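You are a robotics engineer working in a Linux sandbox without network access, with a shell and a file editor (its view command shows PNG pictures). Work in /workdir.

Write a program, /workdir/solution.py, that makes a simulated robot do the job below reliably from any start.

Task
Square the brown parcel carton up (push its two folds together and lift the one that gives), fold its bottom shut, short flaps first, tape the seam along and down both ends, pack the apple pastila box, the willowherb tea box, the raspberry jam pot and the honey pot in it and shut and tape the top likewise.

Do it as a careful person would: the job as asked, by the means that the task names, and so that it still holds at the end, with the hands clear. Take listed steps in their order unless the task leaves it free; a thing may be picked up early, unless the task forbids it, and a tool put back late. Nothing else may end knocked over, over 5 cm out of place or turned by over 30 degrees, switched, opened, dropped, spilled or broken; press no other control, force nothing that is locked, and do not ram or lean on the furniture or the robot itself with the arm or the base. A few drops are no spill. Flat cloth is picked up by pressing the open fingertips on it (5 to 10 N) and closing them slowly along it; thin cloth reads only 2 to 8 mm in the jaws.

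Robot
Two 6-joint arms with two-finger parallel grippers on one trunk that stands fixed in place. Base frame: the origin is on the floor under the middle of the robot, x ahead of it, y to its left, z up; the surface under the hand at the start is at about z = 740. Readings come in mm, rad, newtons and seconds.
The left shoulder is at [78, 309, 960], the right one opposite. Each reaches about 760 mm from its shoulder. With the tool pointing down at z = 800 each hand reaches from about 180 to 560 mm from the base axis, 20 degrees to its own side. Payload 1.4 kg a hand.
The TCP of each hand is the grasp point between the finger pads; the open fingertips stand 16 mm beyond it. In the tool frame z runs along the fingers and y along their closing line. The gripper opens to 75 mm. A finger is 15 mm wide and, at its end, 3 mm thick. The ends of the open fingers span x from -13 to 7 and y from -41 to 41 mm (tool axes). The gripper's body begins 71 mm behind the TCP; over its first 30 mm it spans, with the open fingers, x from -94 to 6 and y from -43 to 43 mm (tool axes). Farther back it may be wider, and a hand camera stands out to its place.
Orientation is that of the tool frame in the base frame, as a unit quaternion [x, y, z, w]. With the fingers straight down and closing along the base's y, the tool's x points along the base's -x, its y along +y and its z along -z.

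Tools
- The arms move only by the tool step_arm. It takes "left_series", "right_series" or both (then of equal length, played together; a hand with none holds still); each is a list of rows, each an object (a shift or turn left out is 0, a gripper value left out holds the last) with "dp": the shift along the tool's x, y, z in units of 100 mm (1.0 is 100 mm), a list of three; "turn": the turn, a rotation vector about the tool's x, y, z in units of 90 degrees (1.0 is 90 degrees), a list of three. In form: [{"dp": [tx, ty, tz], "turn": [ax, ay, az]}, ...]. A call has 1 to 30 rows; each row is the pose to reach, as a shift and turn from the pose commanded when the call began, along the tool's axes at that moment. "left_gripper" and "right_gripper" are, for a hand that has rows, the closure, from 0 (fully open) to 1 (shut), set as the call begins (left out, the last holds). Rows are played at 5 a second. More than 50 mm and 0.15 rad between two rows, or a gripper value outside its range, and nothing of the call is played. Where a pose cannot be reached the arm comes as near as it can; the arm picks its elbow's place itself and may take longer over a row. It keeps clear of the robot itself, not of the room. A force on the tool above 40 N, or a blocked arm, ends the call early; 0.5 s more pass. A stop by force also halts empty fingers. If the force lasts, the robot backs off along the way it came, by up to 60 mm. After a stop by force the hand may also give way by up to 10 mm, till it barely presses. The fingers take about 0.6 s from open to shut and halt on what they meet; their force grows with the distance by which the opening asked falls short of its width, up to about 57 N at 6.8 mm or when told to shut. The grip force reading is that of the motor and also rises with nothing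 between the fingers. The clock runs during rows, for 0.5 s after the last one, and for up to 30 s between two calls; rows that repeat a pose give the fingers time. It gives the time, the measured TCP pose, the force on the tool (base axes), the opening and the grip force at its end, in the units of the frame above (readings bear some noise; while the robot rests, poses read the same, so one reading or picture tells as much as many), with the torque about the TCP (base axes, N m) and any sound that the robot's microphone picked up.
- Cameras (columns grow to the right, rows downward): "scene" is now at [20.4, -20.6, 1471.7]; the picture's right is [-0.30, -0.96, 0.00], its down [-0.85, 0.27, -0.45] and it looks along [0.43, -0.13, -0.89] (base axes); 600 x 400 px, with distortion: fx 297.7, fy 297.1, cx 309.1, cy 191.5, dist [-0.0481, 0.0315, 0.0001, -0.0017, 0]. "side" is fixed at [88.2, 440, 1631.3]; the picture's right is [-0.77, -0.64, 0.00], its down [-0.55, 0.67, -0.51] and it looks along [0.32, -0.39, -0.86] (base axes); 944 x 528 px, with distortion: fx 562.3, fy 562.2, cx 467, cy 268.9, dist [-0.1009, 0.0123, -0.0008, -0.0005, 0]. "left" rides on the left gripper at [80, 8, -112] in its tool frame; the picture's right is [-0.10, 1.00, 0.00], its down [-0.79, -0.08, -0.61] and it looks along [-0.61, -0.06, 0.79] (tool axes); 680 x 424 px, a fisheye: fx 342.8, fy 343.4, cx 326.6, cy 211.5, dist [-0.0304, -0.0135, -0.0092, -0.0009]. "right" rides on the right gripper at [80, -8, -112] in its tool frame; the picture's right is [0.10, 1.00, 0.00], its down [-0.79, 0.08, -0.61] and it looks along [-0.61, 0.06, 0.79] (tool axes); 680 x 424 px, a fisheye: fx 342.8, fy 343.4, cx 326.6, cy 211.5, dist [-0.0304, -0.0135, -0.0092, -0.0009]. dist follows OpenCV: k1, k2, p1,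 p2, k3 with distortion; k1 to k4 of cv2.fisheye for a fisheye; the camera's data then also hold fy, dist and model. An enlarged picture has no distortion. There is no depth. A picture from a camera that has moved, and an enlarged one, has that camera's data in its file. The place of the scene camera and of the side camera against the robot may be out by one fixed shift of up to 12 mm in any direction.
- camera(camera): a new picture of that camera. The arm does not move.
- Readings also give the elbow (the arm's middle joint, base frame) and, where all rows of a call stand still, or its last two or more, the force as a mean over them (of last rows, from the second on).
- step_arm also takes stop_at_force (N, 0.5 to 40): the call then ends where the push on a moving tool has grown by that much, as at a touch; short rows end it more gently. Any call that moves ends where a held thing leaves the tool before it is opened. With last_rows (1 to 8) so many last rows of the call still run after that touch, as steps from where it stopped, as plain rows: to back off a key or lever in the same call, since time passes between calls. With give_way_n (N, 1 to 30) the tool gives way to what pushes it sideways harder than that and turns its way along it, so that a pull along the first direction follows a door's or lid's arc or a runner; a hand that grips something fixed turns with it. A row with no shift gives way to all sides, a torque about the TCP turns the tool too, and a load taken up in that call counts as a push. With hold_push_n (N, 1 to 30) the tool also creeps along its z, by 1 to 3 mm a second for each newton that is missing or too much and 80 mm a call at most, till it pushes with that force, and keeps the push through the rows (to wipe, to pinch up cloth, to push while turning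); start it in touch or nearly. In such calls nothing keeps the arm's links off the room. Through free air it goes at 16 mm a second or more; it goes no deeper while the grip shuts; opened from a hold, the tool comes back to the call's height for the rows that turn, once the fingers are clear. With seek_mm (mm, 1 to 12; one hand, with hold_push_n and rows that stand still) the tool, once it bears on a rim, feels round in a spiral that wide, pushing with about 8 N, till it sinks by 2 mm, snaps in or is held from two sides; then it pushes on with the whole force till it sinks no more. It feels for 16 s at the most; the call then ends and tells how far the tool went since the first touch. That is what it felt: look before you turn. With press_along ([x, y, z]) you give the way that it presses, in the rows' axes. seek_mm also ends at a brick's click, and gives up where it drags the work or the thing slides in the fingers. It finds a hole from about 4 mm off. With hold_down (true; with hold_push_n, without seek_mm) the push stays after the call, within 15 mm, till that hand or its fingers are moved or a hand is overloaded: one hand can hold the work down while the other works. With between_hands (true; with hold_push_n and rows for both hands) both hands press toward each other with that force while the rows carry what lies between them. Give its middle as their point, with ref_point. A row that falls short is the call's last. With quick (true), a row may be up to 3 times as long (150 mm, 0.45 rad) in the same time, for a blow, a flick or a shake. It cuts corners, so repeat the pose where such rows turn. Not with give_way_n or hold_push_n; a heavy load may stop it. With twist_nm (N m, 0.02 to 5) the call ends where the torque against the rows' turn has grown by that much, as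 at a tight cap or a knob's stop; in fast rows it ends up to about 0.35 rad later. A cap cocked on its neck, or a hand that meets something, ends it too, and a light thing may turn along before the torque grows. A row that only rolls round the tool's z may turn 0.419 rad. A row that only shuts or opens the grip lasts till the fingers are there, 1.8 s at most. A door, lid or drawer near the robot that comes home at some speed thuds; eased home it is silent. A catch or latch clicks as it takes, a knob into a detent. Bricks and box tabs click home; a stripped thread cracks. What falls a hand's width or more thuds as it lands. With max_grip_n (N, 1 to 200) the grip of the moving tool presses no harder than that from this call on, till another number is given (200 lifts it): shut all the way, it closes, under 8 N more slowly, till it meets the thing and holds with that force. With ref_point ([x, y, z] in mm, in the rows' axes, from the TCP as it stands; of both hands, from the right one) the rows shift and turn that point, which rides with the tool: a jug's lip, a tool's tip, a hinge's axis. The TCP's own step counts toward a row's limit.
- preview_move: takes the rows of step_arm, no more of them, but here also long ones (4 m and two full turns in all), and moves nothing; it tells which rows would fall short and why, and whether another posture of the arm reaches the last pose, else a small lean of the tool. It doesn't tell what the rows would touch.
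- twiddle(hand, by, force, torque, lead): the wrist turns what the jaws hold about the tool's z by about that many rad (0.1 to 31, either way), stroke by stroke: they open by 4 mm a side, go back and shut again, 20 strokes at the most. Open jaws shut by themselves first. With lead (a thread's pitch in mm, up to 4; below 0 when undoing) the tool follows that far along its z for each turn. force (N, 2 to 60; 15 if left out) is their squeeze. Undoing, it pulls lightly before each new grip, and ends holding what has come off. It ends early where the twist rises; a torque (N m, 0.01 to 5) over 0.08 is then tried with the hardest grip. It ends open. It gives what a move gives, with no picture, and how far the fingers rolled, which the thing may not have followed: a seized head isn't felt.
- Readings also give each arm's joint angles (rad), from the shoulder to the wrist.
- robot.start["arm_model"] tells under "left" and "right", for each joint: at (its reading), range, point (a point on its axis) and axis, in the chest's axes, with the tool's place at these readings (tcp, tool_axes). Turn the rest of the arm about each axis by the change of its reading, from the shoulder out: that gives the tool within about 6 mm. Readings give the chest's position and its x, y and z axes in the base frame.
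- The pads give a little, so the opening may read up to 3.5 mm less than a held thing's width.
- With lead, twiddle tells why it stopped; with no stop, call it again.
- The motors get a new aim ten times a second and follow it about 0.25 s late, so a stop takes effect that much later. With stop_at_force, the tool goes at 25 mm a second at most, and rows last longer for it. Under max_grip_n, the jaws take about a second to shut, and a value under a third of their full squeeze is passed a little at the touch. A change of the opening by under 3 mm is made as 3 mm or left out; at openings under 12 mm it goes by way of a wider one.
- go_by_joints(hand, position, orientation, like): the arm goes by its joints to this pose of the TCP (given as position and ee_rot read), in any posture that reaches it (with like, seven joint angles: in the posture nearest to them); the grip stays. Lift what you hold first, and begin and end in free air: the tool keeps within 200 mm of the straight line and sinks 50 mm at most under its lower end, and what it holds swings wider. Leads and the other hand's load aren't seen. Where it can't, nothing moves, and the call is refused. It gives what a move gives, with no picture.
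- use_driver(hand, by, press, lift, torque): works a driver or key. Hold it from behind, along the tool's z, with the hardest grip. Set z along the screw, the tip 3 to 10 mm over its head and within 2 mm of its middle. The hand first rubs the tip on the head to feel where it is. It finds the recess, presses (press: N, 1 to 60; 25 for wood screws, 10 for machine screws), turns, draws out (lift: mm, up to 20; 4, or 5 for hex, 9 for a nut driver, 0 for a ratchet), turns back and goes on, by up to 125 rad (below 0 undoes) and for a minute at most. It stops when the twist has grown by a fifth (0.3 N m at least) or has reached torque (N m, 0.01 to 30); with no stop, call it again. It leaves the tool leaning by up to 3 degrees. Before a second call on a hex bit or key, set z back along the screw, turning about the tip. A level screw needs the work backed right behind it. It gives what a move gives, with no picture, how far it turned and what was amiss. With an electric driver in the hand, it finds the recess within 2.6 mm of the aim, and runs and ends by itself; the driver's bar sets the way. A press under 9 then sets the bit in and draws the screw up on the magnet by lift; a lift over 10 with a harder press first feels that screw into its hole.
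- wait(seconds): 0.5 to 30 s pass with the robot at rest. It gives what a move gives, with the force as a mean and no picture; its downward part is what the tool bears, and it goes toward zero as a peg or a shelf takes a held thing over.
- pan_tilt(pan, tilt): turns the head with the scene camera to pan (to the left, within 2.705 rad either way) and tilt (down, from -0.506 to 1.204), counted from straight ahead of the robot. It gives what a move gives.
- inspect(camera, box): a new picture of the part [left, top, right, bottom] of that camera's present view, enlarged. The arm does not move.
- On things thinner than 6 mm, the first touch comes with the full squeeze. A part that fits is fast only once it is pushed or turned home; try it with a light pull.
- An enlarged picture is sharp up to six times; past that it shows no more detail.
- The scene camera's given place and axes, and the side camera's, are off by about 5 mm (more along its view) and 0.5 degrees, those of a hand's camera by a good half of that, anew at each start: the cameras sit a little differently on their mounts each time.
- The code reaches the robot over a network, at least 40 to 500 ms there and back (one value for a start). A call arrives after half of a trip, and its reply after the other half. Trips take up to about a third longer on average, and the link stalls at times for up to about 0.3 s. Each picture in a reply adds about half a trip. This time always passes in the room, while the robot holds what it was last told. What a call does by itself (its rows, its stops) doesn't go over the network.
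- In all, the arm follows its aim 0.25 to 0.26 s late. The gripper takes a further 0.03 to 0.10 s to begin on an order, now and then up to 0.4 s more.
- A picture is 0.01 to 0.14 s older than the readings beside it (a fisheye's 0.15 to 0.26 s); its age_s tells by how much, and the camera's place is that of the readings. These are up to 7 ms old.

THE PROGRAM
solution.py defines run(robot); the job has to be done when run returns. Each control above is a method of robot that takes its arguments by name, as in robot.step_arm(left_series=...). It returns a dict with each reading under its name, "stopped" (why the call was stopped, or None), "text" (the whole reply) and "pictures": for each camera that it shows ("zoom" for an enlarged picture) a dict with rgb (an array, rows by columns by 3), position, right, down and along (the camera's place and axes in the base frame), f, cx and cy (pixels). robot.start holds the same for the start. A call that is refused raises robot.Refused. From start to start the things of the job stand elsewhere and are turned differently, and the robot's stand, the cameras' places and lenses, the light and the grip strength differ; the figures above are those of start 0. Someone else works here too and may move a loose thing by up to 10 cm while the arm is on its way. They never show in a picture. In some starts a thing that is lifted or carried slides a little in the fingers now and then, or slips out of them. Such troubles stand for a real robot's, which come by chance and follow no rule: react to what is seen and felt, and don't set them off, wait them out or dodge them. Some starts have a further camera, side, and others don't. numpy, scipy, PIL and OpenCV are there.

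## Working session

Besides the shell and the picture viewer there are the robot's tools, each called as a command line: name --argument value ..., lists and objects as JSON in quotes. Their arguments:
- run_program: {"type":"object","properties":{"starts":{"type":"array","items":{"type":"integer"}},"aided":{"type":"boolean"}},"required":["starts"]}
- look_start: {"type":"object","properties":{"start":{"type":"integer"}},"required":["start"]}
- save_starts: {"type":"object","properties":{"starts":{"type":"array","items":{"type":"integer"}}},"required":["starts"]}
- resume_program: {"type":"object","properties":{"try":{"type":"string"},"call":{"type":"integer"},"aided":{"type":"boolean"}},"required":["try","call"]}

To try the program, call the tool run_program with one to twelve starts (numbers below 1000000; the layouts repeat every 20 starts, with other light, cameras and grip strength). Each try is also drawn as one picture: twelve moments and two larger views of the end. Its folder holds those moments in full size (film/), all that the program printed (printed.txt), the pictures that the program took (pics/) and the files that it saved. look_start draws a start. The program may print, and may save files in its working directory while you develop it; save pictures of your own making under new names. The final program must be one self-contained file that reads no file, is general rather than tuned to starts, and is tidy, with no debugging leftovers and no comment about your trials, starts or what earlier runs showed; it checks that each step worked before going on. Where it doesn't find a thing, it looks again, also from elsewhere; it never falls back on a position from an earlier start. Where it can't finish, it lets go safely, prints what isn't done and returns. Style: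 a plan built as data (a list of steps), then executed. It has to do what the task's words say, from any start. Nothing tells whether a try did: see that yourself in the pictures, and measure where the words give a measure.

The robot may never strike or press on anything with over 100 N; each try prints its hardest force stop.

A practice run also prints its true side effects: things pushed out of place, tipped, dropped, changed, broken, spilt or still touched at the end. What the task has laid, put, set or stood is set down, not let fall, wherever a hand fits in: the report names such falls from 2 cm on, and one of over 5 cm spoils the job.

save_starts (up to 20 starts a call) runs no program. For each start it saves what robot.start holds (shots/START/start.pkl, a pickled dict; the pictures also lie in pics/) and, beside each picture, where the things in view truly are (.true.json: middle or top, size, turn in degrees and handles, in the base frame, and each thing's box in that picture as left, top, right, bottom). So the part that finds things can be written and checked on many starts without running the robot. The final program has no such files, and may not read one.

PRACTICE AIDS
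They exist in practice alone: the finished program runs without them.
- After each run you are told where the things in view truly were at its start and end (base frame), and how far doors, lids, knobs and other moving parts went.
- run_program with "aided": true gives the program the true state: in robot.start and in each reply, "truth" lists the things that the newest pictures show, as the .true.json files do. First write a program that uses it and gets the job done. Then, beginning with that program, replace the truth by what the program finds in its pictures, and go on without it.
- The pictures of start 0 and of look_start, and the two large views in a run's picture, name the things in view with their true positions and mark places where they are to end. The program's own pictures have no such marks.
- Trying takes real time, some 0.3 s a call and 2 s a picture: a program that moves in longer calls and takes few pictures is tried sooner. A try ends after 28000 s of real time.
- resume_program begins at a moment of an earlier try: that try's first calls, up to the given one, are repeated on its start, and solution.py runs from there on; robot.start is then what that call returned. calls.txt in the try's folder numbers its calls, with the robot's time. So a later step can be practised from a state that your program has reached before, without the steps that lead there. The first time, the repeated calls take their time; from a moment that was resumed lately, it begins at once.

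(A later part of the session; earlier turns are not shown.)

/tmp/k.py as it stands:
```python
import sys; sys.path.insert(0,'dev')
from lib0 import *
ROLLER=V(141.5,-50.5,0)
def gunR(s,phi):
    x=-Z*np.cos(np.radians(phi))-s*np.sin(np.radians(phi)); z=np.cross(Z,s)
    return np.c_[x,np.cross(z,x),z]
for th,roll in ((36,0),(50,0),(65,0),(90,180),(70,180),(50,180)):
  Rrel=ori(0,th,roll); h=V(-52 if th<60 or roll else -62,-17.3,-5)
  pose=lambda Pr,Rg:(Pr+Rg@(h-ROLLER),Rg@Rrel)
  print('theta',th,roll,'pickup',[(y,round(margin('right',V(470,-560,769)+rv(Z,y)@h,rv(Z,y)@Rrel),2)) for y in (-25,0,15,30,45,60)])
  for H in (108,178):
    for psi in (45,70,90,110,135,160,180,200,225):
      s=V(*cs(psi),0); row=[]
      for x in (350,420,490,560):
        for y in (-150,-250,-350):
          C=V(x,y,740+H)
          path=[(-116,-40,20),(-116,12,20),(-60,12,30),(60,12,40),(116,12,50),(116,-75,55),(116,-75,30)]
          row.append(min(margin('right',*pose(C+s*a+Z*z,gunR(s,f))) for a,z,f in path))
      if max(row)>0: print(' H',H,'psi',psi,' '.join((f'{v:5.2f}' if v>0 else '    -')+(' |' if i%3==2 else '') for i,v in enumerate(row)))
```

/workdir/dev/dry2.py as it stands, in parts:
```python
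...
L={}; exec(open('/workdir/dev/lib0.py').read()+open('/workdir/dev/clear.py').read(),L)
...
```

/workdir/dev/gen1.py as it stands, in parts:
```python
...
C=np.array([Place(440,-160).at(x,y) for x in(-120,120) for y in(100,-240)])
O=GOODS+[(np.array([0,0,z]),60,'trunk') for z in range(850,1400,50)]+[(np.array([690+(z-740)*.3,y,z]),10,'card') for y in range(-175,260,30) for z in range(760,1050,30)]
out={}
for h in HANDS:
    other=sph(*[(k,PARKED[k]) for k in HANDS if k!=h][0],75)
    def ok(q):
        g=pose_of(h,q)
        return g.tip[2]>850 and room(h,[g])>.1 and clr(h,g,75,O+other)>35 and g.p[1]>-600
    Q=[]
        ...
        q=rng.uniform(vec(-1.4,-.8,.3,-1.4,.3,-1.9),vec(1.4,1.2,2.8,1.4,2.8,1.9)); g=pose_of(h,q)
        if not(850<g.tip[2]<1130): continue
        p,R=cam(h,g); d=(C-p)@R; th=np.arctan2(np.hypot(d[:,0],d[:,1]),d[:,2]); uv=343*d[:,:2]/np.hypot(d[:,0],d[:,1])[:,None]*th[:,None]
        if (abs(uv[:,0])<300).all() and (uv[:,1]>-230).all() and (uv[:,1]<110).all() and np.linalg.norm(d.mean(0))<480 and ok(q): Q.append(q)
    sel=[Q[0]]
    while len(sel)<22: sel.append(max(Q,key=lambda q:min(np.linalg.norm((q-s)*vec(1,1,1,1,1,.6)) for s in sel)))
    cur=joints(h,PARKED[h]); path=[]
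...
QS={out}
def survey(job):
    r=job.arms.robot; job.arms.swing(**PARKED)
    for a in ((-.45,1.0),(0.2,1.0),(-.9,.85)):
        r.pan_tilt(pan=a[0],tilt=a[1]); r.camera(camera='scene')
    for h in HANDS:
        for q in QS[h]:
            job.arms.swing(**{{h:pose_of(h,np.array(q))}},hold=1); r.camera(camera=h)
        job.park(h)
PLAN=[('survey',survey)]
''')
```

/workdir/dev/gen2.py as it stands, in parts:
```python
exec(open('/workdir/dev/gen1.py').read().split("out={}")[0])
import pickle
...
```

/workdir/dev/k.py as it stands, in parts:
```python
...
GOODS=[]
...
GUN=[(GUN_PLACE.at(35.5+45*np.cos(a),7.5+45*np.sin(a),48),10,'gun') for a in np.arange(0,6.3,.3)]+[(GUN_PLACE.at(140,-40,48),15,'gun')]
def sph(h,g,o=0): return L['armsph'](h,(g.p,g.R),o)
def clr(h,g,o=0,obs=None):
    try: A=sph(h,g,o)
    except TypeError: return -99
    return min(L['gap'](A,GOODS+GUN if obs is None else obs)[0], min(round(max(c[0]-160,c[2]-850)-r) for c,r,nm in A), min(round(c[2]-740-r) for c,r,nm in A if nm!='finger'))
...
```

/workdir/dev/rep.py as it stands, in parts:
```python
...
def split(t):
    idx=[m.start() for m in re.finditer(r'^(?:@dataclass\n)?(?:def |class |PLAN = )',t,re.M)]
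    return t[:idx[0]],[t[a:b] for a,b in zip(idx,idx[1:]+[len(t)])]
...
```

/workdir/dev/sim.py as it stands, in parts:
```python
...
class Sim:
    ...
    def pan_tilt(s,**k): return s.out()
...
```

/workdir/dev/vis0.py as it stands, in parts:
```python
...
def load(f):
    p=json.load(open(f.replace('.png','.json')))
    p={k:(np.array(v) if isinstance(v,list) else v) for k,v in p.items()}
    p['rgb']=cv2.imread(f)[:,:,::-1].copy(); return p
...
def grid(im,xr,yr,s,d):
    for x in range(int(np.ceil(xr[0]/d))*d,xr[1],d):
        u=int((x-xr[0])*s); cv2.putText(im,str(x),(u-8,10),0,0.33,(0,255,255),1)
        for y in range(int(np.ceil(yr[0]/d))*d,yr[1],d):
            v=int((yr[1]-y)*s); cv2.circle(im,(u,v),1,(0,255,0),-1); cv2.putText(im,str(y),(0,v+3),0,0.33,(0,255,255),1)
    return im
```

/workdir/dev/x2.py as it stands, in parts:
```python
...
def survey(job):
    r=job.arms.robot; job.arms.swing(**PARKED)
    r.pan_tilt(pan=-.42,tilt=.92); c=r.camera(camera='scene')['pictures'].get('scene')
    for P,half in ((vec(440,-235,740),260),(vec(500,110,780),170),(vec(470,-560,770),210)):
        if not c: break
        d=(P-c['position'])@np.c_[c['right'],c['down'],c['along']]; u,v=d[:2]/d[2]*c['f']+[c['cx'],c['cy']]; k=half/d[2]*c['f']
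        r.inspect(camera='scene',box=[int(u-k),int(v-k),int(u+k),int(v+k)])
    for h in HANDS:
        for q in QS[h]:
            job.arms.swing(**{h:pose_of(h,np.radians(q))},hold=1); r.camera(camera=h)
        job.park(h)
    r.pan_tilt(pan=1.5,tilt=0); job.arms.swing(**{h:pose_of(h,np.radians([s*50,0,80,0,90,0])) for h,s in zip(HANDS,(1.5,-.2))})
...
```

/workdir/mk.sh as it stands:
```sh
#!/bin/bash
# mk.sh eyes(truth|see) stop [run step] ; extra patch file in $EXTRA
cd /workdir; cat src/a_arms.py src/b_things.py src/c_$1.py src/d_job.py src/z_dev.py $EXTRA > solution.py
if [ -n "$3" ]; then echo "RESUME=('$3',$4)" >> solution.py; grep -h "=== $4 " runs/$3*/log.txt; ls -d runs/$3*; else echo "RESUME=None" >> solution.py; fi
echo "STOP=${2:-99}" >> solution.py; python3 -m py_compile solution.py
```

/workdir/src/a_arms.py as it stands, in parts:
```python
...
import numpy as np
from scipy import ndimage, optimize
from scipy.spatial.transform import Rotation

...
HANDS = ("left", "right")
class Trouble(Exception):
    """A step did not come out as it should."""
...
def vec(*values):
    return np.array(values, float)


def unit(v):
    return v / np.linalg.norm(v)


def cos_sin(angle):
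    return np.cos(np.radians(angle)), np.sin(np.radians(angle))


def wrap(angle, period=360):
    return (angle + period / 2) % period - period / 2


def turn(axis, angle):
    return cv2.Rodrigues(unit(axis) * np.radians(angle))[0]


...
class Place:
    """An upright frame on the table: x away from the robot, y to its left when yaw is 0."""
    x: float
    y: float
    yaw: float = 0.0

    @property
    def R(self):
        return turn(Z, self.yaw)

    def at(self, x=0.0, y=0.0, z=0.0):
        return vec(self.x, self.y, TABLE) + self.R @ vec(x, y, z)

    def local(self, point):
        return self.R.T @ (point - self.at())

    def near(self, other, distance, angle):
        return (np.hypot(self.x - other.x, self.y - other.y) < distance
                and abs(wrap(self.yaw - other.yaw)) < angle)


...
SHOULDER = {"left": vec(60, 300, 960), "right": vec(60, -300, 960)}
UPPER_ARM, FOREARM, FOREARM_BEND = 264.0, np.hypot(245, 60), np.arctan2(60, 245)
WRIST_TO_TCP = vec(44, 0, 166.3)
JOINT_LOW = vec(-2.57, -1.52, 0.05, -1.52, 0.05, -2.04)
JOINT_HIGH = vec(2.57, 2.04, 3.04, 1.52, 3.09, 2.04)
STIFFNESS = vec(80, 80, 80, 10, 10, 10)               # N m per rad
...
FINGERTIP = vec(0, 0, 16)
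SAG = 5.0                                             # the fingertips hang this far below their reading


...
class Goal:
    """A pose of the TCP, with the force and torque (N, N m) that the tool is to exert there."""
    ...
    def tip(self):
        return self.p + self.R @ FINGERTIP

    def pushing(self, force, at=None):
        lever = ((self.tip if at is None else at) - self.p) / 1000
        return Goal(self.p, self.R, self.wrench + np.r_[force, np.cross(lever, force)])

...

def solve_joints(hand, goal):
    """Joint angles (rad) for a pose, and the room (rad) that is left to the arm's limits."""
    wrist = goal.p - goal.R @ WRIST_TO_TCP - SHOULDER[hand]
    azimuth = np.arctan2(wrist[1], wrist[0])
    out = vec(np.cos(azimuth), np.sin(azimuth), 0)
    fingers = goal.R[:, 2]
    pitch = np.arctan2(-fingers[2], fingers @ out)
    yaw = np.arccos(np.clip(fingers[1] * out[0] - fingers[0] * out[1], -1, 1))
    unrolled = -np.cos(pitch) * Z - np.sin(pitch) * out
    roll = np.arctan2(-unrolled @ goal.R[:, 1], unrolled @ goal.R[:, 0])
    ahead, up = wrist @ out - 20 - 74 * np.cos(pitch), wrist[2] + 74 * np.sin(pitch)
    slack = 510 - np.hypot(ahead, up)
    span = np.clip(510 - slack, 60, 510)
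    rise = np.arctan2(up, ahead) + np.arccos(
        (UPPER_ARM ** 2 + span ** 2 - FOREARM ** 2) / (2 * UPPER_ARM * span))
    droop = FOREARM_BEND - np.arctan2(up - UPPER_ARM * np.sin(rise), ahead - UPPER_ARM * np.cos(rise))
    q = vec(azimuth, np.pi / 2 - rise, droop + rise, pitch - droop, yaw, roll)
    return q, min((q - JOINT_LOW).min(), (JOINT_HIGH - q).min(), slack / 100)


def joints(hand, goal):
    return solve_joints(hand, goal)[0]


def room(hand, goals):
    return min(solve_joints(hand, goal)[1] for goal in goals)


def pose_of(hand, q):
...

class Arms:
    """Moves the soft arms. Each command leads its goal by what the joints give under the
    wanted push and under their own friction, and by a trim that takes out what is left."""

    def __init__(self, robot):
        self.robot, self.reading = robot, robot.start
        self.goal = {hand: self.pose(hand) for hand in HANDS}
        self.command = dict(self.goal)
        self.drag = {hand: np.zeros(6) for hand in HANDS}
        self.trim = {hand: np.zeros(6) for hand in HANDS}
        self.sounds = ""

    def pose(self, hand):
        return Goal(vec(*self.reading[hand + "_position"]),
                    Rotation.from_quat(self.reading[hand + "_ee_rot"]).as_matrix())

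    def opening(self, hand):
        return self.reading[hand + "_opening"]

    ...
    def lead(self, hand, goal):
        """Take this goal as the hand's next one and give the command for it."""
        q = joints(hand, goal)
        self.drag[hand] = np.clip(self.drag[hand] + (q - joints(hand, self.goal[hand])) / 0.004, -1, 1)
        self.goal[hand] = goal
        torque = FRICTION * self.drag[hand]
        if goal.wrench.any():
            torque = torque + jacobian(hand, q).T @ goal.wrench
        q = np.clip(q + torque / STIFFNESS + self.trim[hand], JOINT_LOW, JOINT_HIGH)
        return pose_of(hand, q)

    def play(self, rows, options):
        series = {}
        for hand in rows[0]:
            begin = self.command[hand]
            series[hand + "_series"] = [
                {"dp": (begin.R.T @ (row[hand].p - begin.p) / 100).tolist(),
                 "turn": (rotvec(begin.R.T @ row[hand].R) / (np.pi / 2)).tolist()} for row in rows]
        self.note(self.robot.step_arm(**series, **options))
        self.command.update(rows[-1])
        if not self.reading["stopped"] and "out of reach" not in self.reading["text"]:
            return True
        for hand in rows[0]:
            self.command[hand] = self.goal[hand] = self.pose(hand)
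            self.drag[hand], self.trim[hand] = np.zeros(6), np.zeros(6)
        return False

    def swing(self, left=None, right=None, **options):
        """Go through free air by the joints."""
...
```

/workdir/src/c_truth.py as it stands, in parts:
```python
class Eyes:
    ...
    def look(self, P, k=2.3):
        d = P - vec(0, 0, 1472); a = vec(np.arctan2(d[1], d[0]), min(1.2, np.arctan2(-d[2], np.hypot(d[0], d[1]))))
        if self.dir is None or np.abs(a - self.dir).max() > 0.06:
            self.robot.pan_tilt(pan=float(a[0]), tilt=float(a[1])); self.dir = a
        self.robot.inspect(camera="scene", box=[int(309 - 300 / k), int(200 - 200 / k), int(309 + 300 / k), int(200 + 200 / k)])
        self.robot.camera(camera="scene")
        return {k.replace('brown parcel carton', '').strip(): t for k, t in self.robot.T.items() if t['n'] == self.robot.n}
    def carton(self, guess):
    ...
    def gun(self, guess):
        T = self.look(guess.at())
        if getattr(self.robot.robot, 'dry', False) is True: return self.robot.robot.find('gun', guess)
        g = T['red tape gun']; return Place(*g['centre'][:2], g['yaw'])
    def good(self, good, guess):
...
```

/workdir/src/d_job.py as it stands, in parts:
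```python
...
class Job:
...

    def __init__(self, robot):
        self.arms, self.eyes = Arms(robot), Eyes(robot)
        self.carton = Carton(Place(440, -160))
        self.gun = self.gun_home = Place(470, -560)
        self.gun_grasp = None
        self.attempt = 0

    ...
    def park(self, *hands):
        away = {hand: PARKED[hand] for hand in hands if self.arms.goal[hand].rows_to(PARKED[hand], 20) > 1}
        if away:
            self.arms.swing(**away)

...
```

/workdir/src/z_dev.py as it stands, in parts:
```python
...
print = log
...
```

View /workdir/view/a.png

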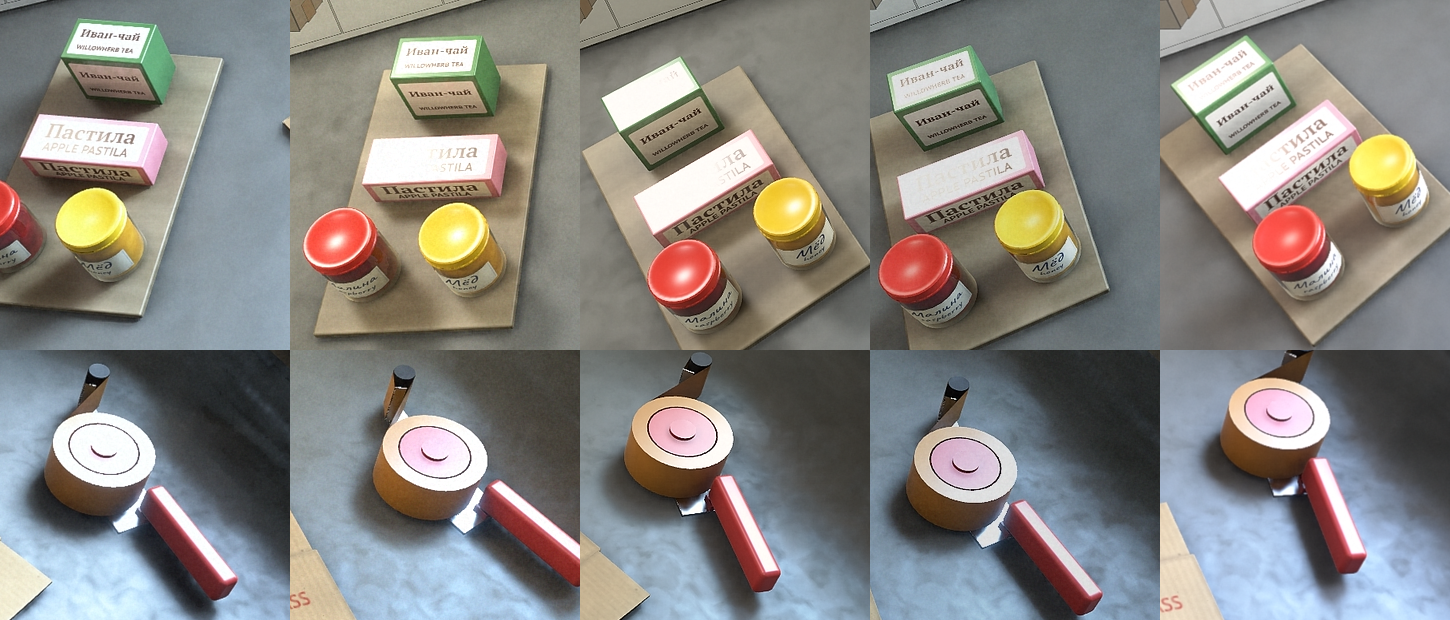

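```bash
cd /workdir && python3 - <<'E'
import re
s=open('src/a_arms.py').read()
s=s.replace("from scipy import ndimage, optimize\n","from scipy import ndimage, signal\n")
s=s.replace("SAG = 5.0                                             # the fingertips hang this far below their reading\n","")
s=s.replace('''    def near(self, other, distance, angle):''','''    def moved(self, x, y, yaw=0.0):
        return Place(self.x + x, self.y + y, self.yaw + yaw)

    def near(self, other, distance, angle):''')
s=s.replace('''    def pushing(self, force, at=None):''','''    @property
    def inverse(self):
        return Goal(-self.R.T @ self.p, self.R.T)

    def __matmul__(self, other):
        return Goal(self.p + self.R @ other.p, self.R @ other.R)

    def pushing(self, force, at=None):''')
s=s.replace('''def solve_joints(hand, goal):''','''def small_motion(values, about=0 * Z):
    """A shift (three values) and a turn (three more) about a point, as a pose."""
    R = cv2.Rodrigues(np.radians(values[3:]))[0]
    return Goal(about + values[:3] - R @ about, R)


def solve_joints(hand, goal):''')
s=s.replace('''class Arms:
''','''class Skew:
    """How an arm truly stands: the zeros of its six joints and the pose of its base are off."""

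    def __init__(self, hand, values=np.zeros(12)):
        self.hand, self.zeros = hand, np.radians(values[:6])
        self.base = small_motion(values[6:], SHOULDER[hand])

    def true(self, read):
        return self.base @ pose_of(self.hand, joints(self.hand, read) + self.zeros)

    def motor_angles(self, true):
        return joints(self.hand, self.base.inverse @ true) - self.zeros


class Arms:
''')
s=s.replace('''        self.goal = {hand: self.pose(hand) for hand in HANDS}
''','''        self.skew = {hand: Skew(hand) for hand in HANDS}
        self.goal = {hand: self.read_pose(hand) for hand in HANDS}
''')
s=s.replace('''    def pose(self, hand):
''','''    def pose(self, hand):
        return self.skew[hand].true(self.read_pose(hand))

    def read_pose(self, hand):
''')
s=s.replace('''        q = np.clip(q + torque / STIFFNESS + self.trim[hand], JOINT_LOW, JOINT_HIGH)
        return pose_of(hand, q)''','''        q = self.skew[hand].motor_angles(goal) + torque / STIFFNESS + self.trim[hand]
        return pose_of(hand, np.clip(q, JOINT_LOW, JOINT_HIGH))''')
s=s.replace("self.command[hand] = self.goal[hand] = self.pose(hand)","self.command[hand], self.goal[hand] = self.read_pose(hand), self.pose(hand)")
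open('src/a_arms.py','w').write(s)
s=open('src/d_job.py').read()
s=s.replace(" + SAG)",")").replace("        self.arms, self.eyes = Arms(robot), Eyes(robot)\n","        self.arms = Arms(robot)\n        self.eyes = Eyes(robot, self.arms)\n")
open('src/d_job.py','w').write(s)
s=open('src/c_truth.py').read()
s=s.replace("def __init__(self, robot):","def calibrate(self, *a): return a[-1]\n    def picture(self, *a): pass\n    def __init__(self, robot, arms):")
open('src/c_truth.py','w').write(s)
E
cat > src/b_things.py <<'E'


# ---------------------------------------------------------------- shapes
# A shape is an array of boxes; a box is four rows: its middle and its three edges.

def block(middle, size):
    return np.array([[middle, *np.diag(size)]], float)


def drum(middle, radius, height, sides=20):
    plank = block(0 * Z, (2 * radius, 2 * radius * np.tan(np.pi / sides), height))
    return np.vstack([placed(plank, middle, turn(Z, a)) for a in np.arange(0, 180, 360 / sides)])


def bar(begin, end, thickness):
    across = unit(np.cross(end - begin, vec(0.01, 0.02, 1))) * thickness
    along = unit(end - begin)
    return np.array([[(begin + end) / 2, end - begin + along * thickness, across, np.cross(along, across)]])


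def placed(shape, p, R):
    shape = shape @ R.T
    shape[:, 0] += p
    return shape


def first_hit(eye, rays, shape):
    """How far along each ray the shape is met, in lengths of that ray; infinite for a miss."""
    into_box = np.linalg.inv(shape[:, 1:]).transpose(0, 2, 1)
    start = (into_box @ (eye - shape[:, 0])[..., None]).astype(np.float32)
    slowness = 1 / (into_box @ rays.T + 1e-12).astype(np.float32)
    middle, half = -start * slowness, np.abs(slowness) / 2
    enter, leave = (middle - half).max(1), (middle + half).min(1)
    return np.where((enter < leave) & (enter > 0), enter, np.inf).min(0)


def arm_shape(hand, pose, opening):
    """A generous hull of an arm, for what it hides in a picture."""
    q = joints(hand, pose)
    out = vec(np.cos(q[0]), np.sin(q[0]), 0)
    pitch = q[1:4].sum() - np.pi / 2
    elbow = SHOULDER[hand] + 20 * out + UPPER_ARM * (np.sin(q[1]) * out + np.cos(q[1]) * Z)
    wrist = pose.p - pose.R @ WRIST_TO_TCP
    cuff = wrist - 74 * (np.cos(pitch) * out - np.sin(pitch) * Z)
    parts = [((-44, 0, -130), (86, 86, 120)), ((-44, 0, -78), (112, 125, 40)), ((48, 0, -119), (110, 50, 44))]
    for side in (-1, 1):
        parts += [((x, side * (opening / 2 + y), z), size) for x, y, z, size in (
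            (-4, 2, 8, (30, 14, 26)), (-18, 6, -14, (58, 24, 22)), (-44, 14, -45, (110, 42, 42)))]
    tool = placed(np.vstack([block(*part) for part in parts]), pose.p, pose.R)
    return np.vstack([bar(SHOULDER[hand], elbow, 110), bar(elbow + 25 * Z, cuff, 115), bar(cuff, wrist, 90), tool])


# ---------------------------------------------------------------- the things

LENGTH, WIDTH, FLAP, CARD = 200.0, 140.0, 70.5, 3.5
SHORT_HINGE, LONG_HINGE = 47.0, 50.5                  # from the middle of the walls
MIDDLE_HEIGHT = {"": 73.0, "bottom": 121.0, "top": 54.0}      # of the walls, with that end up
BOARD = 8.0


@dataclass
class Carton:
    """Lying, the place is the middle of the wall on the table; standing, that of the footprint."""
    place: Place
    end_up: str = ""                                  # "" while it lies, "bottom" or "top"
    corner: float = 2.0                               # the angle at its folds, 90 when square
    flaps: tuple = (0.0, 0.0, 0.0, 0.0)               # upper left, right, far, near; 90 when shut
    taped: bool = False                               # its bottom, the far end if it lies again
    name, colour, turns = "carton", "brown", range(-36, 37, 9)

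    def at(self, x=0.0, y=0.0, z=0.0):
        """A point of the standing carton, z counted from its shut upper face."""
        return self.place.at(x, y, MIDDLE_HEIGHT[self.end_up] + LONG_HINGE + CARD + z)

    @property
    def spread(self):
        """How unsure its place, its corner and its flaps are."""
        return vec(30, 30, 10, 8 if self.corner > 5 and not self.taped else 0.1,
                   *[6 if 5 < flap < 80 else 0.3 for flap in self.flaps])

    def varied(self, by):
        return replace(self, place=self.place.moved(*by[:3]), corner=self.corner + by[3],
                       flaps=tuple(self.flaps + by[4:]))

    @property
    def shape(self):
        c, s = cos_sin(self.corner)
        along, across = LENGTH * Y, WIDTH * vec(0, -c, s)
        walls = ((along / 2, across, SHORT_HINGE), (-along / 2, -across, SHORT_HINGE),
                 (across / 2, -along, LONG_HINGE), (-across / 2, along, LONG_HINGE))
        boxes = []
        for (middle, edge, hinge), flap in zip(walls, self.flaps):
            out = unit(vec(0, edge[2], -edge[1]))
            boxes.append([middle + out * CARD / 2, edge, 2 * hinge * X, out * CARD])
            for end, angle in ((-X, flap), (X, 90 * self.taped)):
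                c, s = cos_sin(angle)
                reach, face = (end * c - out * s) * FLAP, (out * c + end * s) * CARD
                boxes.append([middle + end * hinge + (reach + face) / 2, edge - 6 * unit(edge), reach, face])
        if self.end_up:
            return placed(np.array(boxes), self.place.at(z=MIDDLE_HEIGHT[self.end_up]), self.place.R @ turn(Y, 90))
        return placed(np.array(boxes), self.place.at(*(across / 2 + CARD * Z)), self.place.R)


@dataclass
class Solid:
    """A rigid thing on the table."""
    place: Place
    spread = vec(30, 30, 10)

    def varied(self, by):
        return replace(self, place=self.place.moved(*by))

    @property
    def shape(self):
        return placed(self.own_shape, self.place.at(), self.place.R)


class Gun(Solid):
    """The tape gun's own frame has x toward its nose and z up while it lies on its side plate."""
    name, colour, turns = "tape gun", "orange", range(-80, 81, 10)
    own_shape = np.vstack([drum(vec(35.5, 7.5, 29), 55, 48), block((-93.5, -17.3, 29), (120, 22, 30))])


GUN_HEIGHT, GUN_WEIGHT = 29.0, 4.2
GUN_MASS_CENTRE, ROLLER, ROLLER_RADIUS = vec(10, -10, 0), vec(141.5, -50.5, 0), 12.0
HANDLE_MIDDLE, HANDLE_NECK = vec(-80, -17.3, -5), vec(-46, -17.3, -5)


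@dataclass
class Good(Solid):
    name: str
    colour: str
    size: tuple                                       # between the jaws, along them, height
    squeeze: float
    slot: tuple                                       # x and y of its foot in the carton
    hand_yaw: float                                   # of the hand in the carton
    lean: tuple                                       # of the hand toward x and y there

    @property
    def round(self):
        return self.size[0] == self.size[1]

    @property
    def turns(self):
        return [0] if self.round else range(-90, 90, 10)

    @property
    def own_shape(self):
        middle = Z * (BOARD + self.size[2] / 2)
        return drum(middle, self.size[0] / 2, self.size[2]) if self.round else block(middle, self.size)


GOODS_AREA = Place(480, 100)                          # where the search for the goods begins
PASTILA = Good(GOODS_AREA, "apple pastila box", "pink", (45, 110, 35), 12, (38, 36), -90, (-13, 0))
TEA = Good(GOODS_AREA, "willowherb tea box", "green", (45, 75, 70), 12, (-36, 50), -90, (11, 0))
JAM = Good(GOODS_AREA, "raspberry jam pot", "red", (52, 52, 74), 25, (-35, -64), 0, (0, 12))
HONEY = Good(GOODS_AREA, "honey pot", "yellow", (52, 52, 74), 25, (35, -64), -180, (0, 12))
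E
cat > src/c_see.py <<'E'


# ---------------------------------------------------------------- seeing

def colour_map(rgb, colour):
    """How much each pixel looks like a thing of that colour, from 0 to 1."""
    rgb = cv2.GaussianBlur(rgb.astype(np.float32), (0, 0), 0.8)
    pixels = rgb[::5, ::5].reshape(-1, 3)
    tint = (pixels[:, 0] - pixels[:, 2]) / (pixels[:, 0] + pixels[:, 2] + 30)
    grey = np.median(np.vstack([pixels[(tint > -0.11) & (tint < 0.04) & (pixels[:, 1] > 75)], [[130] * 3] * 300]), 0)
    r, g, b = np.moveaxis(rgb * grey.mean() / grey, 2, 0)

    def ramp(value, low, high):
        return np.clip((value - low) / (high - low), 0, 1)

    def above(one, other, low, high):
        return ramp((one - other) / (one + other + 30), low, high)

    glare = min(1.75 * grey.mean(), 240)
    white = ramp(rgb.min(2), 0.8 * glare, glare)
    return {"brown": lambda: above(r, b, 0.04, 0.17),
            "orange": lambda: np.maximum(above(r, b, -0.03, 0.14), 0.6 * white * above(r, b, -0.02, 0.01)),
            "red": lambda: above(r, g, 0.12, 0.36) * above(r, b, 0.12, 0.3),
            "yellow": lambda: above(np.minimum(r, g), b, 0.17, 0.4),
            "green": lambda: np.maximum(above(g, np.maximum(r, b), 0.02, 0.1), 0.5 * white),
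            "pink": lambda: np.maximum(above((r + b) / 2, g, 0.015, 0.06) * above(r, b, 0.3, 0.22), 0.5 * white),
            }[colour]()


class View:
    """A picture and the pose of its camera. A coarse grid of rays tells what is hidden in it."""
    CELL = 5

    def __init__(self, picture, correction=small_motion(np.zeros(6))):
        self.rgb = picture["rgb"]
        self.focus = vec(picture["f"], picture.get("fy", picture["f"]))
        self.centre = vec(picture["cx"], picture["cy"])
        self.fisheye = [*picture["dist"][::-1], 1] if picture.get("model") == "fisheye" else None
        axes = Rotation.from_matrix(np.c_[picture["right"], picture["down"], picture["along"]])
        self.pose = correction @ Goal(vec(*picture["position"]), axes.as_matrix())
        self.cells = np.s_[self.CELL // 2::self.CELL, self.CELL // 2::self.CELL]
        self.grid = np.dstack(np.indices(self.rgb.shape[:2])[::-1])[self.cells]
        self.hidden = np.zeros(self.grid.shape[:2], bool)

    def project(self, points, pose=None):
        pose = pose or self.pose
        local = (np.atleast_2d(points) - pose.p) @ pose.R
        scale = 1 / local[:, 2]
        if self.fisheye:
            radius = np.hypot(local[:, 0], local[:, 1]) + 1e-9
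            angle = np.arctan2(radius, local[:, 2])
            scale = angle * np.polyval(self.fisheye, np.minimum(angle, 1.3) ** 2) / radius
        return local[:, :2] * scale[:, None] * self.focus + self.centre

    def rays(self, pixels):
        plane = (np.reshape(pixels, (-1, 2)) - self.centre) / self.focus
        radius = np.hypot(*plane.T) + 1e-9
        angle = np.arctan(radius)
        if self.fisheye:
            angles = np.linspace(0, 1.4, 60)
            angle = np.interp(radius, angles * np.polyval(self.fisheye, angles ** 2), angles)
        return np.c_[plane * (np.sin(angle) / radius)[:, None], np.cos(angle)] @ self.pose.R.T

    def depth(self, shape):
        return first_hit(self.pose.p, self.rays(self.grid), shape).reshape(self.hidden.shape)

    def hide(self, shape, before=np.inf):
        self.hidden |= self.depth(shape) < before

    def colour(self, colour):
        """The colour's map, with no number where the picture is hidden."""
        hidden = cv2.resize(self.hidden.astype(np.uint8), self.rgb.shape[1::-1], interpolation=cv2.INTER_NEAREST)
        return np.where(hidden, np.nan, colour_map(self.rgb, colour))


def sample(image, pixels):
    return ndimage.map_coordinates(image, [pixels[..., 1], pixels[..., 0]], order=1, cval=np.nan)


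class Outline:
    """Points on a shape's outline, each matched to the edge of its colour within so many pixels."""

    def __init__(self, view, pose, colour, shape, reach):
        box, axis = np.nonzero(np.linalg.norm(shape[:, 1:], axis=2) > CARD + 1)
        counts = (np.linalg.norm(shape[box, 1 + axis], axis=1) / 7).astype(int) + 1
        along = np.concatenate([(np.arange(n) + 0.5) / n - 0.5 for n in counts])
        box, axis = (np.tile(np.repeat(index, counts), 4) for index in (box, axis))
        spot = np.vstack([np.c_[along, np.tile(corner, (len(along), 1))]
                          for corner in ((-0.5, -0.5), (-0.5, 0.5), (0.5, -0.5), (0.5, 0.5))])
        self.box, self.spot = box, np.take_along_axis(spot, (np.arange(3) - axis[:, None]) % 3, 1)
        points, edges = self.points(shape), shape[box, 1 + axis]
        aside = np.cross(points - pose.p, edges)
        aside *= 0.3 / np.linalg.norm(aside, axis=1, keepdims=True)
        free = [np.isinf(first_hit(pose.p, points + sign * aside - pose.p, shape)) for sign in (1, -1)]
        pixels = view.project(points, pose)
        normals = (view.project(points + edges / 1000, pose) - pixels)[:, ::-1] * (-1, 1)
        normals *= np.where(free[0], 1, -1)[:, None] / np.linalg.norm(normals, axis=1, keepdims=True)
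        rim = free[0] != free[1]
        seen = np.flatnonzero(rim & np.isfinite(sample(colour, pixels + 5 * normals)
                                                + sample(colour, pixels - 5 * normals)))
        steps = np.arange(-reach - 3, reach + 3.1, 1 / 3)
        profiles = sample(colour, pixels[seen, None] + normals[seen, None] * steps[:, None])
        drops = np.nan_to_num(-ndimage.gaussian_filter1d(profiles, 3.6, order=1, truncate=2.5))[:, 9:-9]
        drops *= 1 - 0.4 * (steps[9:-9] / reach) ** 2
        sharp = drops.max(1) > 0.022
        kept = seen[sharp]
        self.box, self.spot, self.normals = box[kept], self.spot[kept], normals[kept]
        self.targets = pixels[kept] + self.normals * steps[9:-9][drops.argmax(1)[sharp], None]
        self.view, self.count, self.seen = view, rim.sum(), len(seen)

    def points(self, shape):
        return shape[self.box, 0] + np.einsum("ni,nij->nj", self.spot, shape[self.box, 1:])

    def misses(self, shape, pose):
        return ((self.view.project(self.points(shape), pose) - self.targets) * self.normals).sum(1)


def fit(views, colour, scene, spread, reaches=(24, 16, 10, 6, 4, 4)):
    """Vary scene(values), a shape and the views' poses, till its outlines lie on the colour's edges.
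    Gives the values and, for each view, the shares of the outline that are in sight and that fit."""
    maps, values = [view.colour(colour) for view in views], np.zeros(len(spread))
    for reach in reaches:
        shape, poses = scene(values * spread)
        outlines = [Outline(*sight, shape, reach) for sight in zip(views, poses, maps)]

        def misses(at):
            shape, poses = scene(at * spread)
            return [outline.misses(shape, pose) for outline, pose in zip(outlines, poses)]

        miss, step = np.concatenate(misses(values)), 0 * values
        slopes = np.array([np.concatenate(misses(values + e / 100)) - miss for e in np.eye(len(values))]) * 100
        for scale in reach * vec(1 / 2, 1 / 3, 1 / 4, 1 / 5, 1 / 5):
            weighted = slopes / (scale ** 2 + (miss + step @ slopes) ** 2) / 2
            step = -np.linalg.solve(weighted @ slopes.T + np.eye(len(values)), weighted @ miss + values)
        values = values + step
    in_sight = [outline.seen / max(outline.count, 1) for outline in outlines]
    fitting = [(np.abs(miss) < 2.5).sum() / max(outline.seen, 1) for outline, miss in zip(outlines, misses(values))]
    return values * spread, np.array(in_sight), np.array(fitting)


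def search(view, thing):
    """The thing moved to where it covers most of its colour and has least of it round about."""
    colour = np.nan_to_num(cv2.blur(view.colour(thing.colour), (view.CELL,) * 2)[view.cells], nan=0.2)
    for turns in (thing.turns, [t for t in thing.turns if abs(t) < 25]):
        trials = []
        for yaw in turns:
            trial = replace(thing, place=thing.place.moved(0, 0, yaw))
            inside = np.isfinite(view.depth(trial.shape))
            pattern = 2.5 * inside - 1.5 * ndimage.binary_dilation(inside, iterations=3)
            scores = signal.correlate(colour - 0.2, pattern, method="fft")
            cell = np.unravel_index(scores.argmax(), scores.shape) - vec(*inside.shape) + 1
            middle = trial.shape[:, 0].mean(0)
            ray = view.rays(view.project(middle) + cell[::-1] * view.CELL)[0]
            shift = view.pose.p + ray * (middle[2] - view.pose.p[2]) / min(ray[2], -0.1) - middle
            trials.append((scores.max(), replace(trial, place=trial.place.moved(*shift[:2]))))
        thing = max(trials, key=lambda trial: trial[0])[1]
    return thing


class Eyes:
    """Finds things by their outlines. The head is turned once and then stays as it is."""
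    SCENE_SPREAD = vec(10, 10, 10, 0.5, 0.5, 0.5)
    MOUNT_SPREAD = vec(2.5, 2.5, 2.5, 0.25, 0.25, 0.25)
    SKEW_SPREAD = vec(1, 1, 1, 2, 2, 2, 2, 2, 2, 0.7, 0.7, 0.1)

    def __init__(self, robot, arms):
        self.robot, self.arms = robot, arms
        self.mount = {camera: small_motion(np.zeros(6)) for camera in HANDS + ("scene",)}
        self.in_hand = dict.fromkeys(HANDS)           # shapes in the tool's frame
        self.overview = None

    def face_the_table(self):
        self.robot.pan_tilt(pan=-0.42, tilt=0.92)
        self.overview = View(self.robot.camera(camera="scene")["pictures"]["scene"])

    def close_up(self, point, radius):
        """An enlarged picture from the head of what lies within the radius of a point."""
        half = radius * self.overview.focus / ((point - self.overview.pose.p) @ self.overview.pose.R[:, 2])
        half = np.minimum(half, len(self.overview.rgb) / 2 - 1)
        middle = np.clip(self.overview.project(point)[0], half, self.overview.rgb.shape[1::-1] - half)
        reply = self.robot.inspect(camera="scene", box=[int(v) for v in (*(middle - half), *(middle + half))])
        return self.without_arms(View(reply["pictures"]["zoom"], self.mount["scene"]))

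    def from_hand(self, hand):
        correction = self.arms.pose(hand) @ self.mount[hand] @ self.arms.read_pose(hand).inverse
        return self.without_arms(View(self.robot.camera(camera=hand)["pictures"][hand], correction))

    def without_arms(self, view):
        for hand in HANDS:
            pose = self.arms.pose(hand)
            view.hide(arm_shape(hand, pose, self.arms.opening(hand)))
            if self.in_hand[hand] is not None:
                view.hide(placed(self.in_hand[hand], pose.p, pose.R))
        return view

    def find(self, thing, margin=60, view=None, others=()):
        """The thing as it is seen within the margin of where it is thought to be, or None."""
        shape = thing.shape
        middle = shape[:, 0].mean(0)
        size = (np.linalg.norm(shape[:, 0] - middle, axis=1) + np.linalg.norm(shape[:, 1], axis=1) / 3).max()
        view = view or self.close_up(middle, size + margin)
        for other in others:
            view.hide(other.shape, np.linalg.norm(middle - view.pose.p))
        best = (0.5, None)
        for guess in (lambda: thing, lambda: search(view, thing)):
            guess = guess()
            by, in_sight, fitting = fit([view], thing.colour, lambda by: (guess.varied(by).shape, [view.pose]),
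                                        guess.spread)
            found = guess.varied(by)
            filling = view.colour(thing.colour)[view.cells][np.isfinite(view.depth(found.shape))]
            if in_sight[0] > 0.25 and (filling > 0.7).sum() > 0.03 * len(filling) and fitting[0] > best[0]:
                best = (fitting[0], found)
            if best[0] > 0.8:
                break
        return best[1]

    def calibrate(self, carton, overhead, shots):
        """Learn the errors of arms and cameras from pictures of the flat carton: one from the
        head, and some as (hand, its pose as read, view)."""
        spreads = [vec(30, 30, 5), self.SCENE_SPREAD] + [self.MOUNT_SPREAD] * 2 + [self.SKEW_SPREAD] * 2

        def errors(values):
            place, scene, *rest = np.split(values, np.cumsum([len(spread) for spread in spreads])[:-1])
            mount = {hand: small_motion(part) for hand, part in zip(HANDS, rest[:2])}
            return (replace(carton, place=carton.place.moved(*place)),
                    dict(mount, scene=small_motion(scene, overhead.pose.p)),
                    {hand: Skew(hand, part) for hand, part in zip(HANDS, rest[2:])})

        def scene(values):
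            flat, mount, skew = errors(values)
            return flat.shape, [mount["scene"] @ overhead.pose] + [
                skew[hand].true(read) @ mount[hand] @ read.inverse @ view.pose for hand, read, view in shots]

        values, _, fitting = fit([overhead] + [view for _, _, view in shots], carton.colour, scene,
                                 np.concatenate(spreads), (45, 35, 24, 16, 10, 6, 4, 3, 3))
        if fitting[0] < 0.7 or np.percentile(fitting, 15) < 0.7:
            raise Trouble("the pictures of the flat carton do not agree")
        carton, self.mount, self.arms.skew = errors(values)
        return carton
E
cat > dev/v.py <<'E'
import sys, json, glob, pickle, time, numpy as np
exec(''.join(open(f'/workdir/src/{f}.py').read() for f in ('a_arms','b_things','c_see','d_job')))
np.set_printoptions(precision=1,suppress=True,linewidth=200)
class Replay:
    def __init__(s,d):
        s.d=d; s.C=pickle.load(open(d+'/calls.pkl','rb')); s.start=next(c for c in s.C if 'left_position' in c); s.arms=Arms(s); s.eyes=Eyes(s,s.arms)
        s.T={t['name']:t for c in s.C for t in c.get('truth',[])}
    def go(s,n):
        s.n=n; s.arms.reading=([s.start]+[c for c in s.C if c['n']<n and 'left_position' in c])[-1]; return s.eyes
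    def camera(s,**k):
        f=glob.glob(f"{s.d}/v{s.n:03d}_*.png")[0]; c=next(c for c in s.C if c['n']==s.n)
        return {'pictures':{f.split('_')[-1][:-4]:dict(c['pic'],rgb=cv2.imread(f)[...,::-1].copy())}}
    inspect=camera
def draw(view,thing,pose=None,cm=False):
    im=view.rgb[...,::-1].copy(); m=view.colour(thing.colour)
    if cm: im=np.dstack([np.nan_to_num(m)*200]*3).astype(np.uint8)
    im[np.isnan(m),0]=200
    o=Outline(view,pose or view.pose,m,thing.shape,4)
    for u,v in o.targets: cv2.circle(im,(round(u),round(v)),1,(0,0,255),-1)
    for u,v in view.project(o.points(thing.shape),pose): cv2.circle(im,(round(u),round(v)),1,(0,255,0),-1)
    return im
_fit=fit; FITS=[]
def fit(*a,**k): r=_fit(*a,**k); FITS.append(r+(a,)); return r
E
cat > dev/v1.py <<'E'
exec(open('/workdir/dev/v.py').read())
for d in sys.argv[1:]:
    r=Replay(d); T=r.T; t0=time.time(); r.go(3); r.eyes.overview=View(r.camera()['pictures']['scene'])
    err=lambda f,k,o=90: 'NONE' if f is None else f"{vec(f.place.x-T[k]['centre'][0],f.place.y-T[k]['centre'][1],wrap(f.place.yaw-T[k]['yaw']-o,180)*(len(f.turns)>1))}{FITS[-1][2][0]:.2f}"
    c=r.go(4).find(Carton(Place(440,-160))); over=FITS[-1][3][0][0]; print(d,'raw',err(c,'brown parcel carton'))
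    shots=[]
    for f in sorted(glob.glob(d+'/v*_left.png')+glob.glob(d+'/v*_right.png')):
        n,h=f.split('/v')[-1][:-4].split('_'); r.go(int(n)); shots.append((h,r.arms.read_pose(h),r.eyes.from_hand(h)))
    c=r.eyes.calibrate(c,over,shots); v,ins,fi,a=FITS[-1]
    print('  cal',err(c,'brown parcel carton'),'scene',v[3:9],'fit',(fi*10).astype(int),f'{time.time()-t0:.0f}s'); print('  L',v[9:15],v[21:33]); print('  R',v[15:21],v[33:])
    ims=[draw(vw,c,p) for vw,p in zip(a[0],a[2](v)[1])]; o='  '
    for n,t in ((6,Gun(Place(470,-560))),(5,PASTILA),(5,TEA),(5,JAM),(5,HONEY)):
        f=r.go(n).find(t); o+=t.colour+err(f,t.name if n==5 else 'red tape gun',90*(n==5))+' '; ims.append(draw(FITS[-1][3][0][0],f or t,cm=True))
    print(o,f'{time.time()-t0:.0f}s')
    for i,im in enumerate(ims): cv2.imwrite(f'view/f{i}.png',im)
E
python3 dev/v1.py runs/058_start0 runs/059_start*
```

```text
runs/058_start0 raw [-8.2 -1.8 -0.9]0.79
  cal [-14.2  -5.9  -0.4]1.00 scene [  3.5  -2.2 -12.6  -0.3   0.2   0. ] fit [10 10 10 10  9 10  9  8  9  9 10 10 10  6 10  9 10] 3s
  L [-2.7  1.6  1.6  0.5 -0.1 -0. ] [-0.7  0.7  0.2  1.4  0.4 -1.3 -0.3  1.2  0.5  0.5 -0.4 -0. ]
  R [-0.1 -0.4 -1.3 -0.5 -0.3  0. ] [ -0.1   0.7  -0.2   4.6   1.9   0.8   0.2  -1.1 -12.   -0.1  -1.5  -0. ]
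  orange[-15.8  -3.9   0.8]0.77 pink[-14.   -7.5  -1.4]0.91 green[-13.3  -8.7   0.9]0.97 redNONE yellowNONE  4s
runs/059_start14 raw [-5.2 -8.9  0.4]0.90
  cal [-11.6  -0.8   0.7]1.00 scene [ -0.9  10.  -11.2  -0.5   0.1   0.5] fit [10  9 10  9  9 10 10  9  9  9 10  9 10  9 10  8 10] 2s
  L [ 0.2  0.4 -2.3 -0.2  0.4 -0. ] [ 0.3 -0.8  1.   2.3  1.3 -0.8  1.3  1.7  0.5  1.   0.2  0. ]
  R [ 2.4 -3.4 -7.9 -0.9 -0.2  0.1] [ 0.8  0.8 -0.2  2.2  1.7  1.8 -1.2 -2.2 -8.8 -0.  -1.   0. ]
  orange[-10.   12.3 -19.4]0.15 pink[-16.   -3.4   0.4]1.00 green[-15.8  -1.   -0.1]0.64 redNONE yellowNONE  4s
runs/059_start17 raw [14.   8.5 -0.1]1.00
  cal [-5.3 -9.2 -0.4]1.00 scene [-14.  -14.1  -1.9  -0.1   0.2  -0.4] fit [10 10 10 10 10 10 10 10  9  8 10 10  9  8 10 10  9] 2s
  L [-0.2  1.1 -1.6 -0.   0.2 -0. ] [-0.7  1.   0.4 -1.8  0.9 -1.1 -0.8  0.2  1.8  0.1 -0.6 -0. ]
  R [ 3.   1.5 -6.1  0.1 -0.8 -0. ] [-0.6  1.2  0.9  0.9  1.5 -0.8  1.5  0.5 -6.2 -0.1 -1.8 -0. ]
  orange[-8.7 -8.7  0.2]0.84 pink[-1.5 -9.6  0.1]0.91 green[ -0.4 -11.3  -0.4]0.69 redNONE yellowNONE  4s
runs/059_start19 raw [ 6.9 -5.2 -0.5]0.81
  cal [-5.5  5.   0.1]1.00 scene [ -5.2   8.3 -16.8  -0.3   0.1   0.7] fit [10  9  7  9  9  9  9  9 10  6  8 10 10  5 10  9 10] 3s
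  L [ 0.7 -1.  -1.6  0.1  0.2  0. ] [ 0.9  0.7  2.1  0.5  0.2  0.   1.7  1.3  3.7  0.1 -1.1  0. ]
  R [ 0.7 -1.3 -3.3 -0.5 -0.5 -0. ] [ 0.3  0.6 -0.1  0.8 -1.2 -1.1 -1.4 -1.7 -6.5  0.  -1.1  0. ]
  orange[0.1 4.2 1.4]0.88 pink[-10.2   3.3   1.1]0.81 green[-8.1  3.9 -0.2]0.92 redNONE yellowNONE  4s
runs/059_start4 raw [-5.9 -3.6  0.3]1.00
  cal [11.8 -4.9 -0. ]1.00 scene [18.4 -6.4 -0.3  0.4 -0.  -0.1] fit [10 10 10  9 10 10 10  9 10  7 10  9  9  8 10 10  9] 2s
  L [ 0.2 -0.9 -3.   0.1  0.   0. ] [-0.1  0.3 -0.4 -3.9  1.7  1.9 -0.8  1.9  1.9  0.4 -0.  -0. ]
  R [ 1.1  4.6  2.4 -0.3 -0.7 -0. ] [-0.9  1.2 -0.1 -2.3 -1.2  0.2  0.  -1.7 -5.3 -0.5 -1.7 -0. ]
  orange[11.9 -5.4  0.7]0.87 pink[11.8 -6.8 -0.9]0.82 green[14.2 -6.6 -1.4]0.92 redNONE yellowNONE  4s
runs/059_start8 raw [ 4.2  2.8 -0.8]1.00
  cal [-6.3 -4.5 -0.7]1.00 scene [-5.1 -3.6 -1.2 -0.3  0.3 -0. ] fit [10 10 10 10 10 10 10  9  9 10 10  7 10 10 10  9  9] 2s
  L [-2.3  1.2 -1.6  0.1  0.2 -0. ] [-0.3 -0.4  0.8 -0.5  1.5 -1.2 -0.4  4.   0.4  1.1 -0.6 -0. ]
  R [-0.7  0.5 -4.8 -0.5 -0.4  0.1] [-0.8  1.   0.   1.4 -0.4  4.2  0.7 -3.8 -9.7 -0.1 -1.5 -0. ]
  orange[-6.9 -3.4  0.1]0.84 pink[-6.1 -8.1 -0.2]0.86 green[-4.8 -8.9  1.5]1.00 redNONE yellowNONE  4s
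```

```bash
cd /workdir && python3 - <<'E'
s=open('dev/gen1.py').read()
s=s.replace("        return g.tip[2]>850 and room(h,[g])>.1 and clr(h,g,75,O+other)>35 and g.p[1]>-600",
"""        if not(g.tip[2]>800 and room(h,[g])>.1 and clr(h,g,75,O+other)>35 and g.p[1]>-600): return False
        A=sph(h,g,75); return L['gap']([a for a in A if a[2] in('cam','finger','heel','plate')],[a for a in A if a[2]=='upper']+[(SHOULDER[h]-Z*z,65,'b') for z in(0,50,100)])[0]>40""")
s=s.replace("850<g.tip[2]<1130","810<g.tip[2]<1200").replace("<480 and ok(q)","<520 and unit(p-C.mean(0))[2]>.6 and ok(q)").replace("for h in HANDS:\n    other","for h in ['right']:\n    other").replace("    for h in HANDS:\n        for q in QS","    for h in QS:\n        for q in QS").replace("len(sel)<22","len(sel)<26").replace("(uv[:,1]>-230).all() and (uv[:,1]<110).all()","(uv[:,1]>-250).all() and (uv[:,1]<150).all()")
s=s.replace("((-.45,1.0),(0.2,1.0),(-.9,.85))","()").replace("        job.park(h)\n","        job.park(h)\n    r.pan_tilt(pan=1.5,tilt=0); job.arms.swing(**{{h:pose_of(h,np.radians([s*50,0,80,0,90,0])) for h,s in zip(HANDS,(1.5,-.2))}})\n").replace("O=GOODS+","O=GOODS+GUN+[(vec(x,-560,780),50,'gun') for x in range(330,640,40)]+")
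open('dev/gen3.py','w').write(s.replace('x1.py','x3.py'))
E
python3 dev/gen3.py && EXTRA=dev/x3.py ./mk.sh truth 99 && python3 dev/dry2.py 3
```

```text
right 26 [ -60.   -41.6   56.1    5.5   18.5 -105.6] [ 77.2  40.7 153.5  79.7 157.  106.2]
START 3
=== 1 @56 end t=92 cpu=2
```

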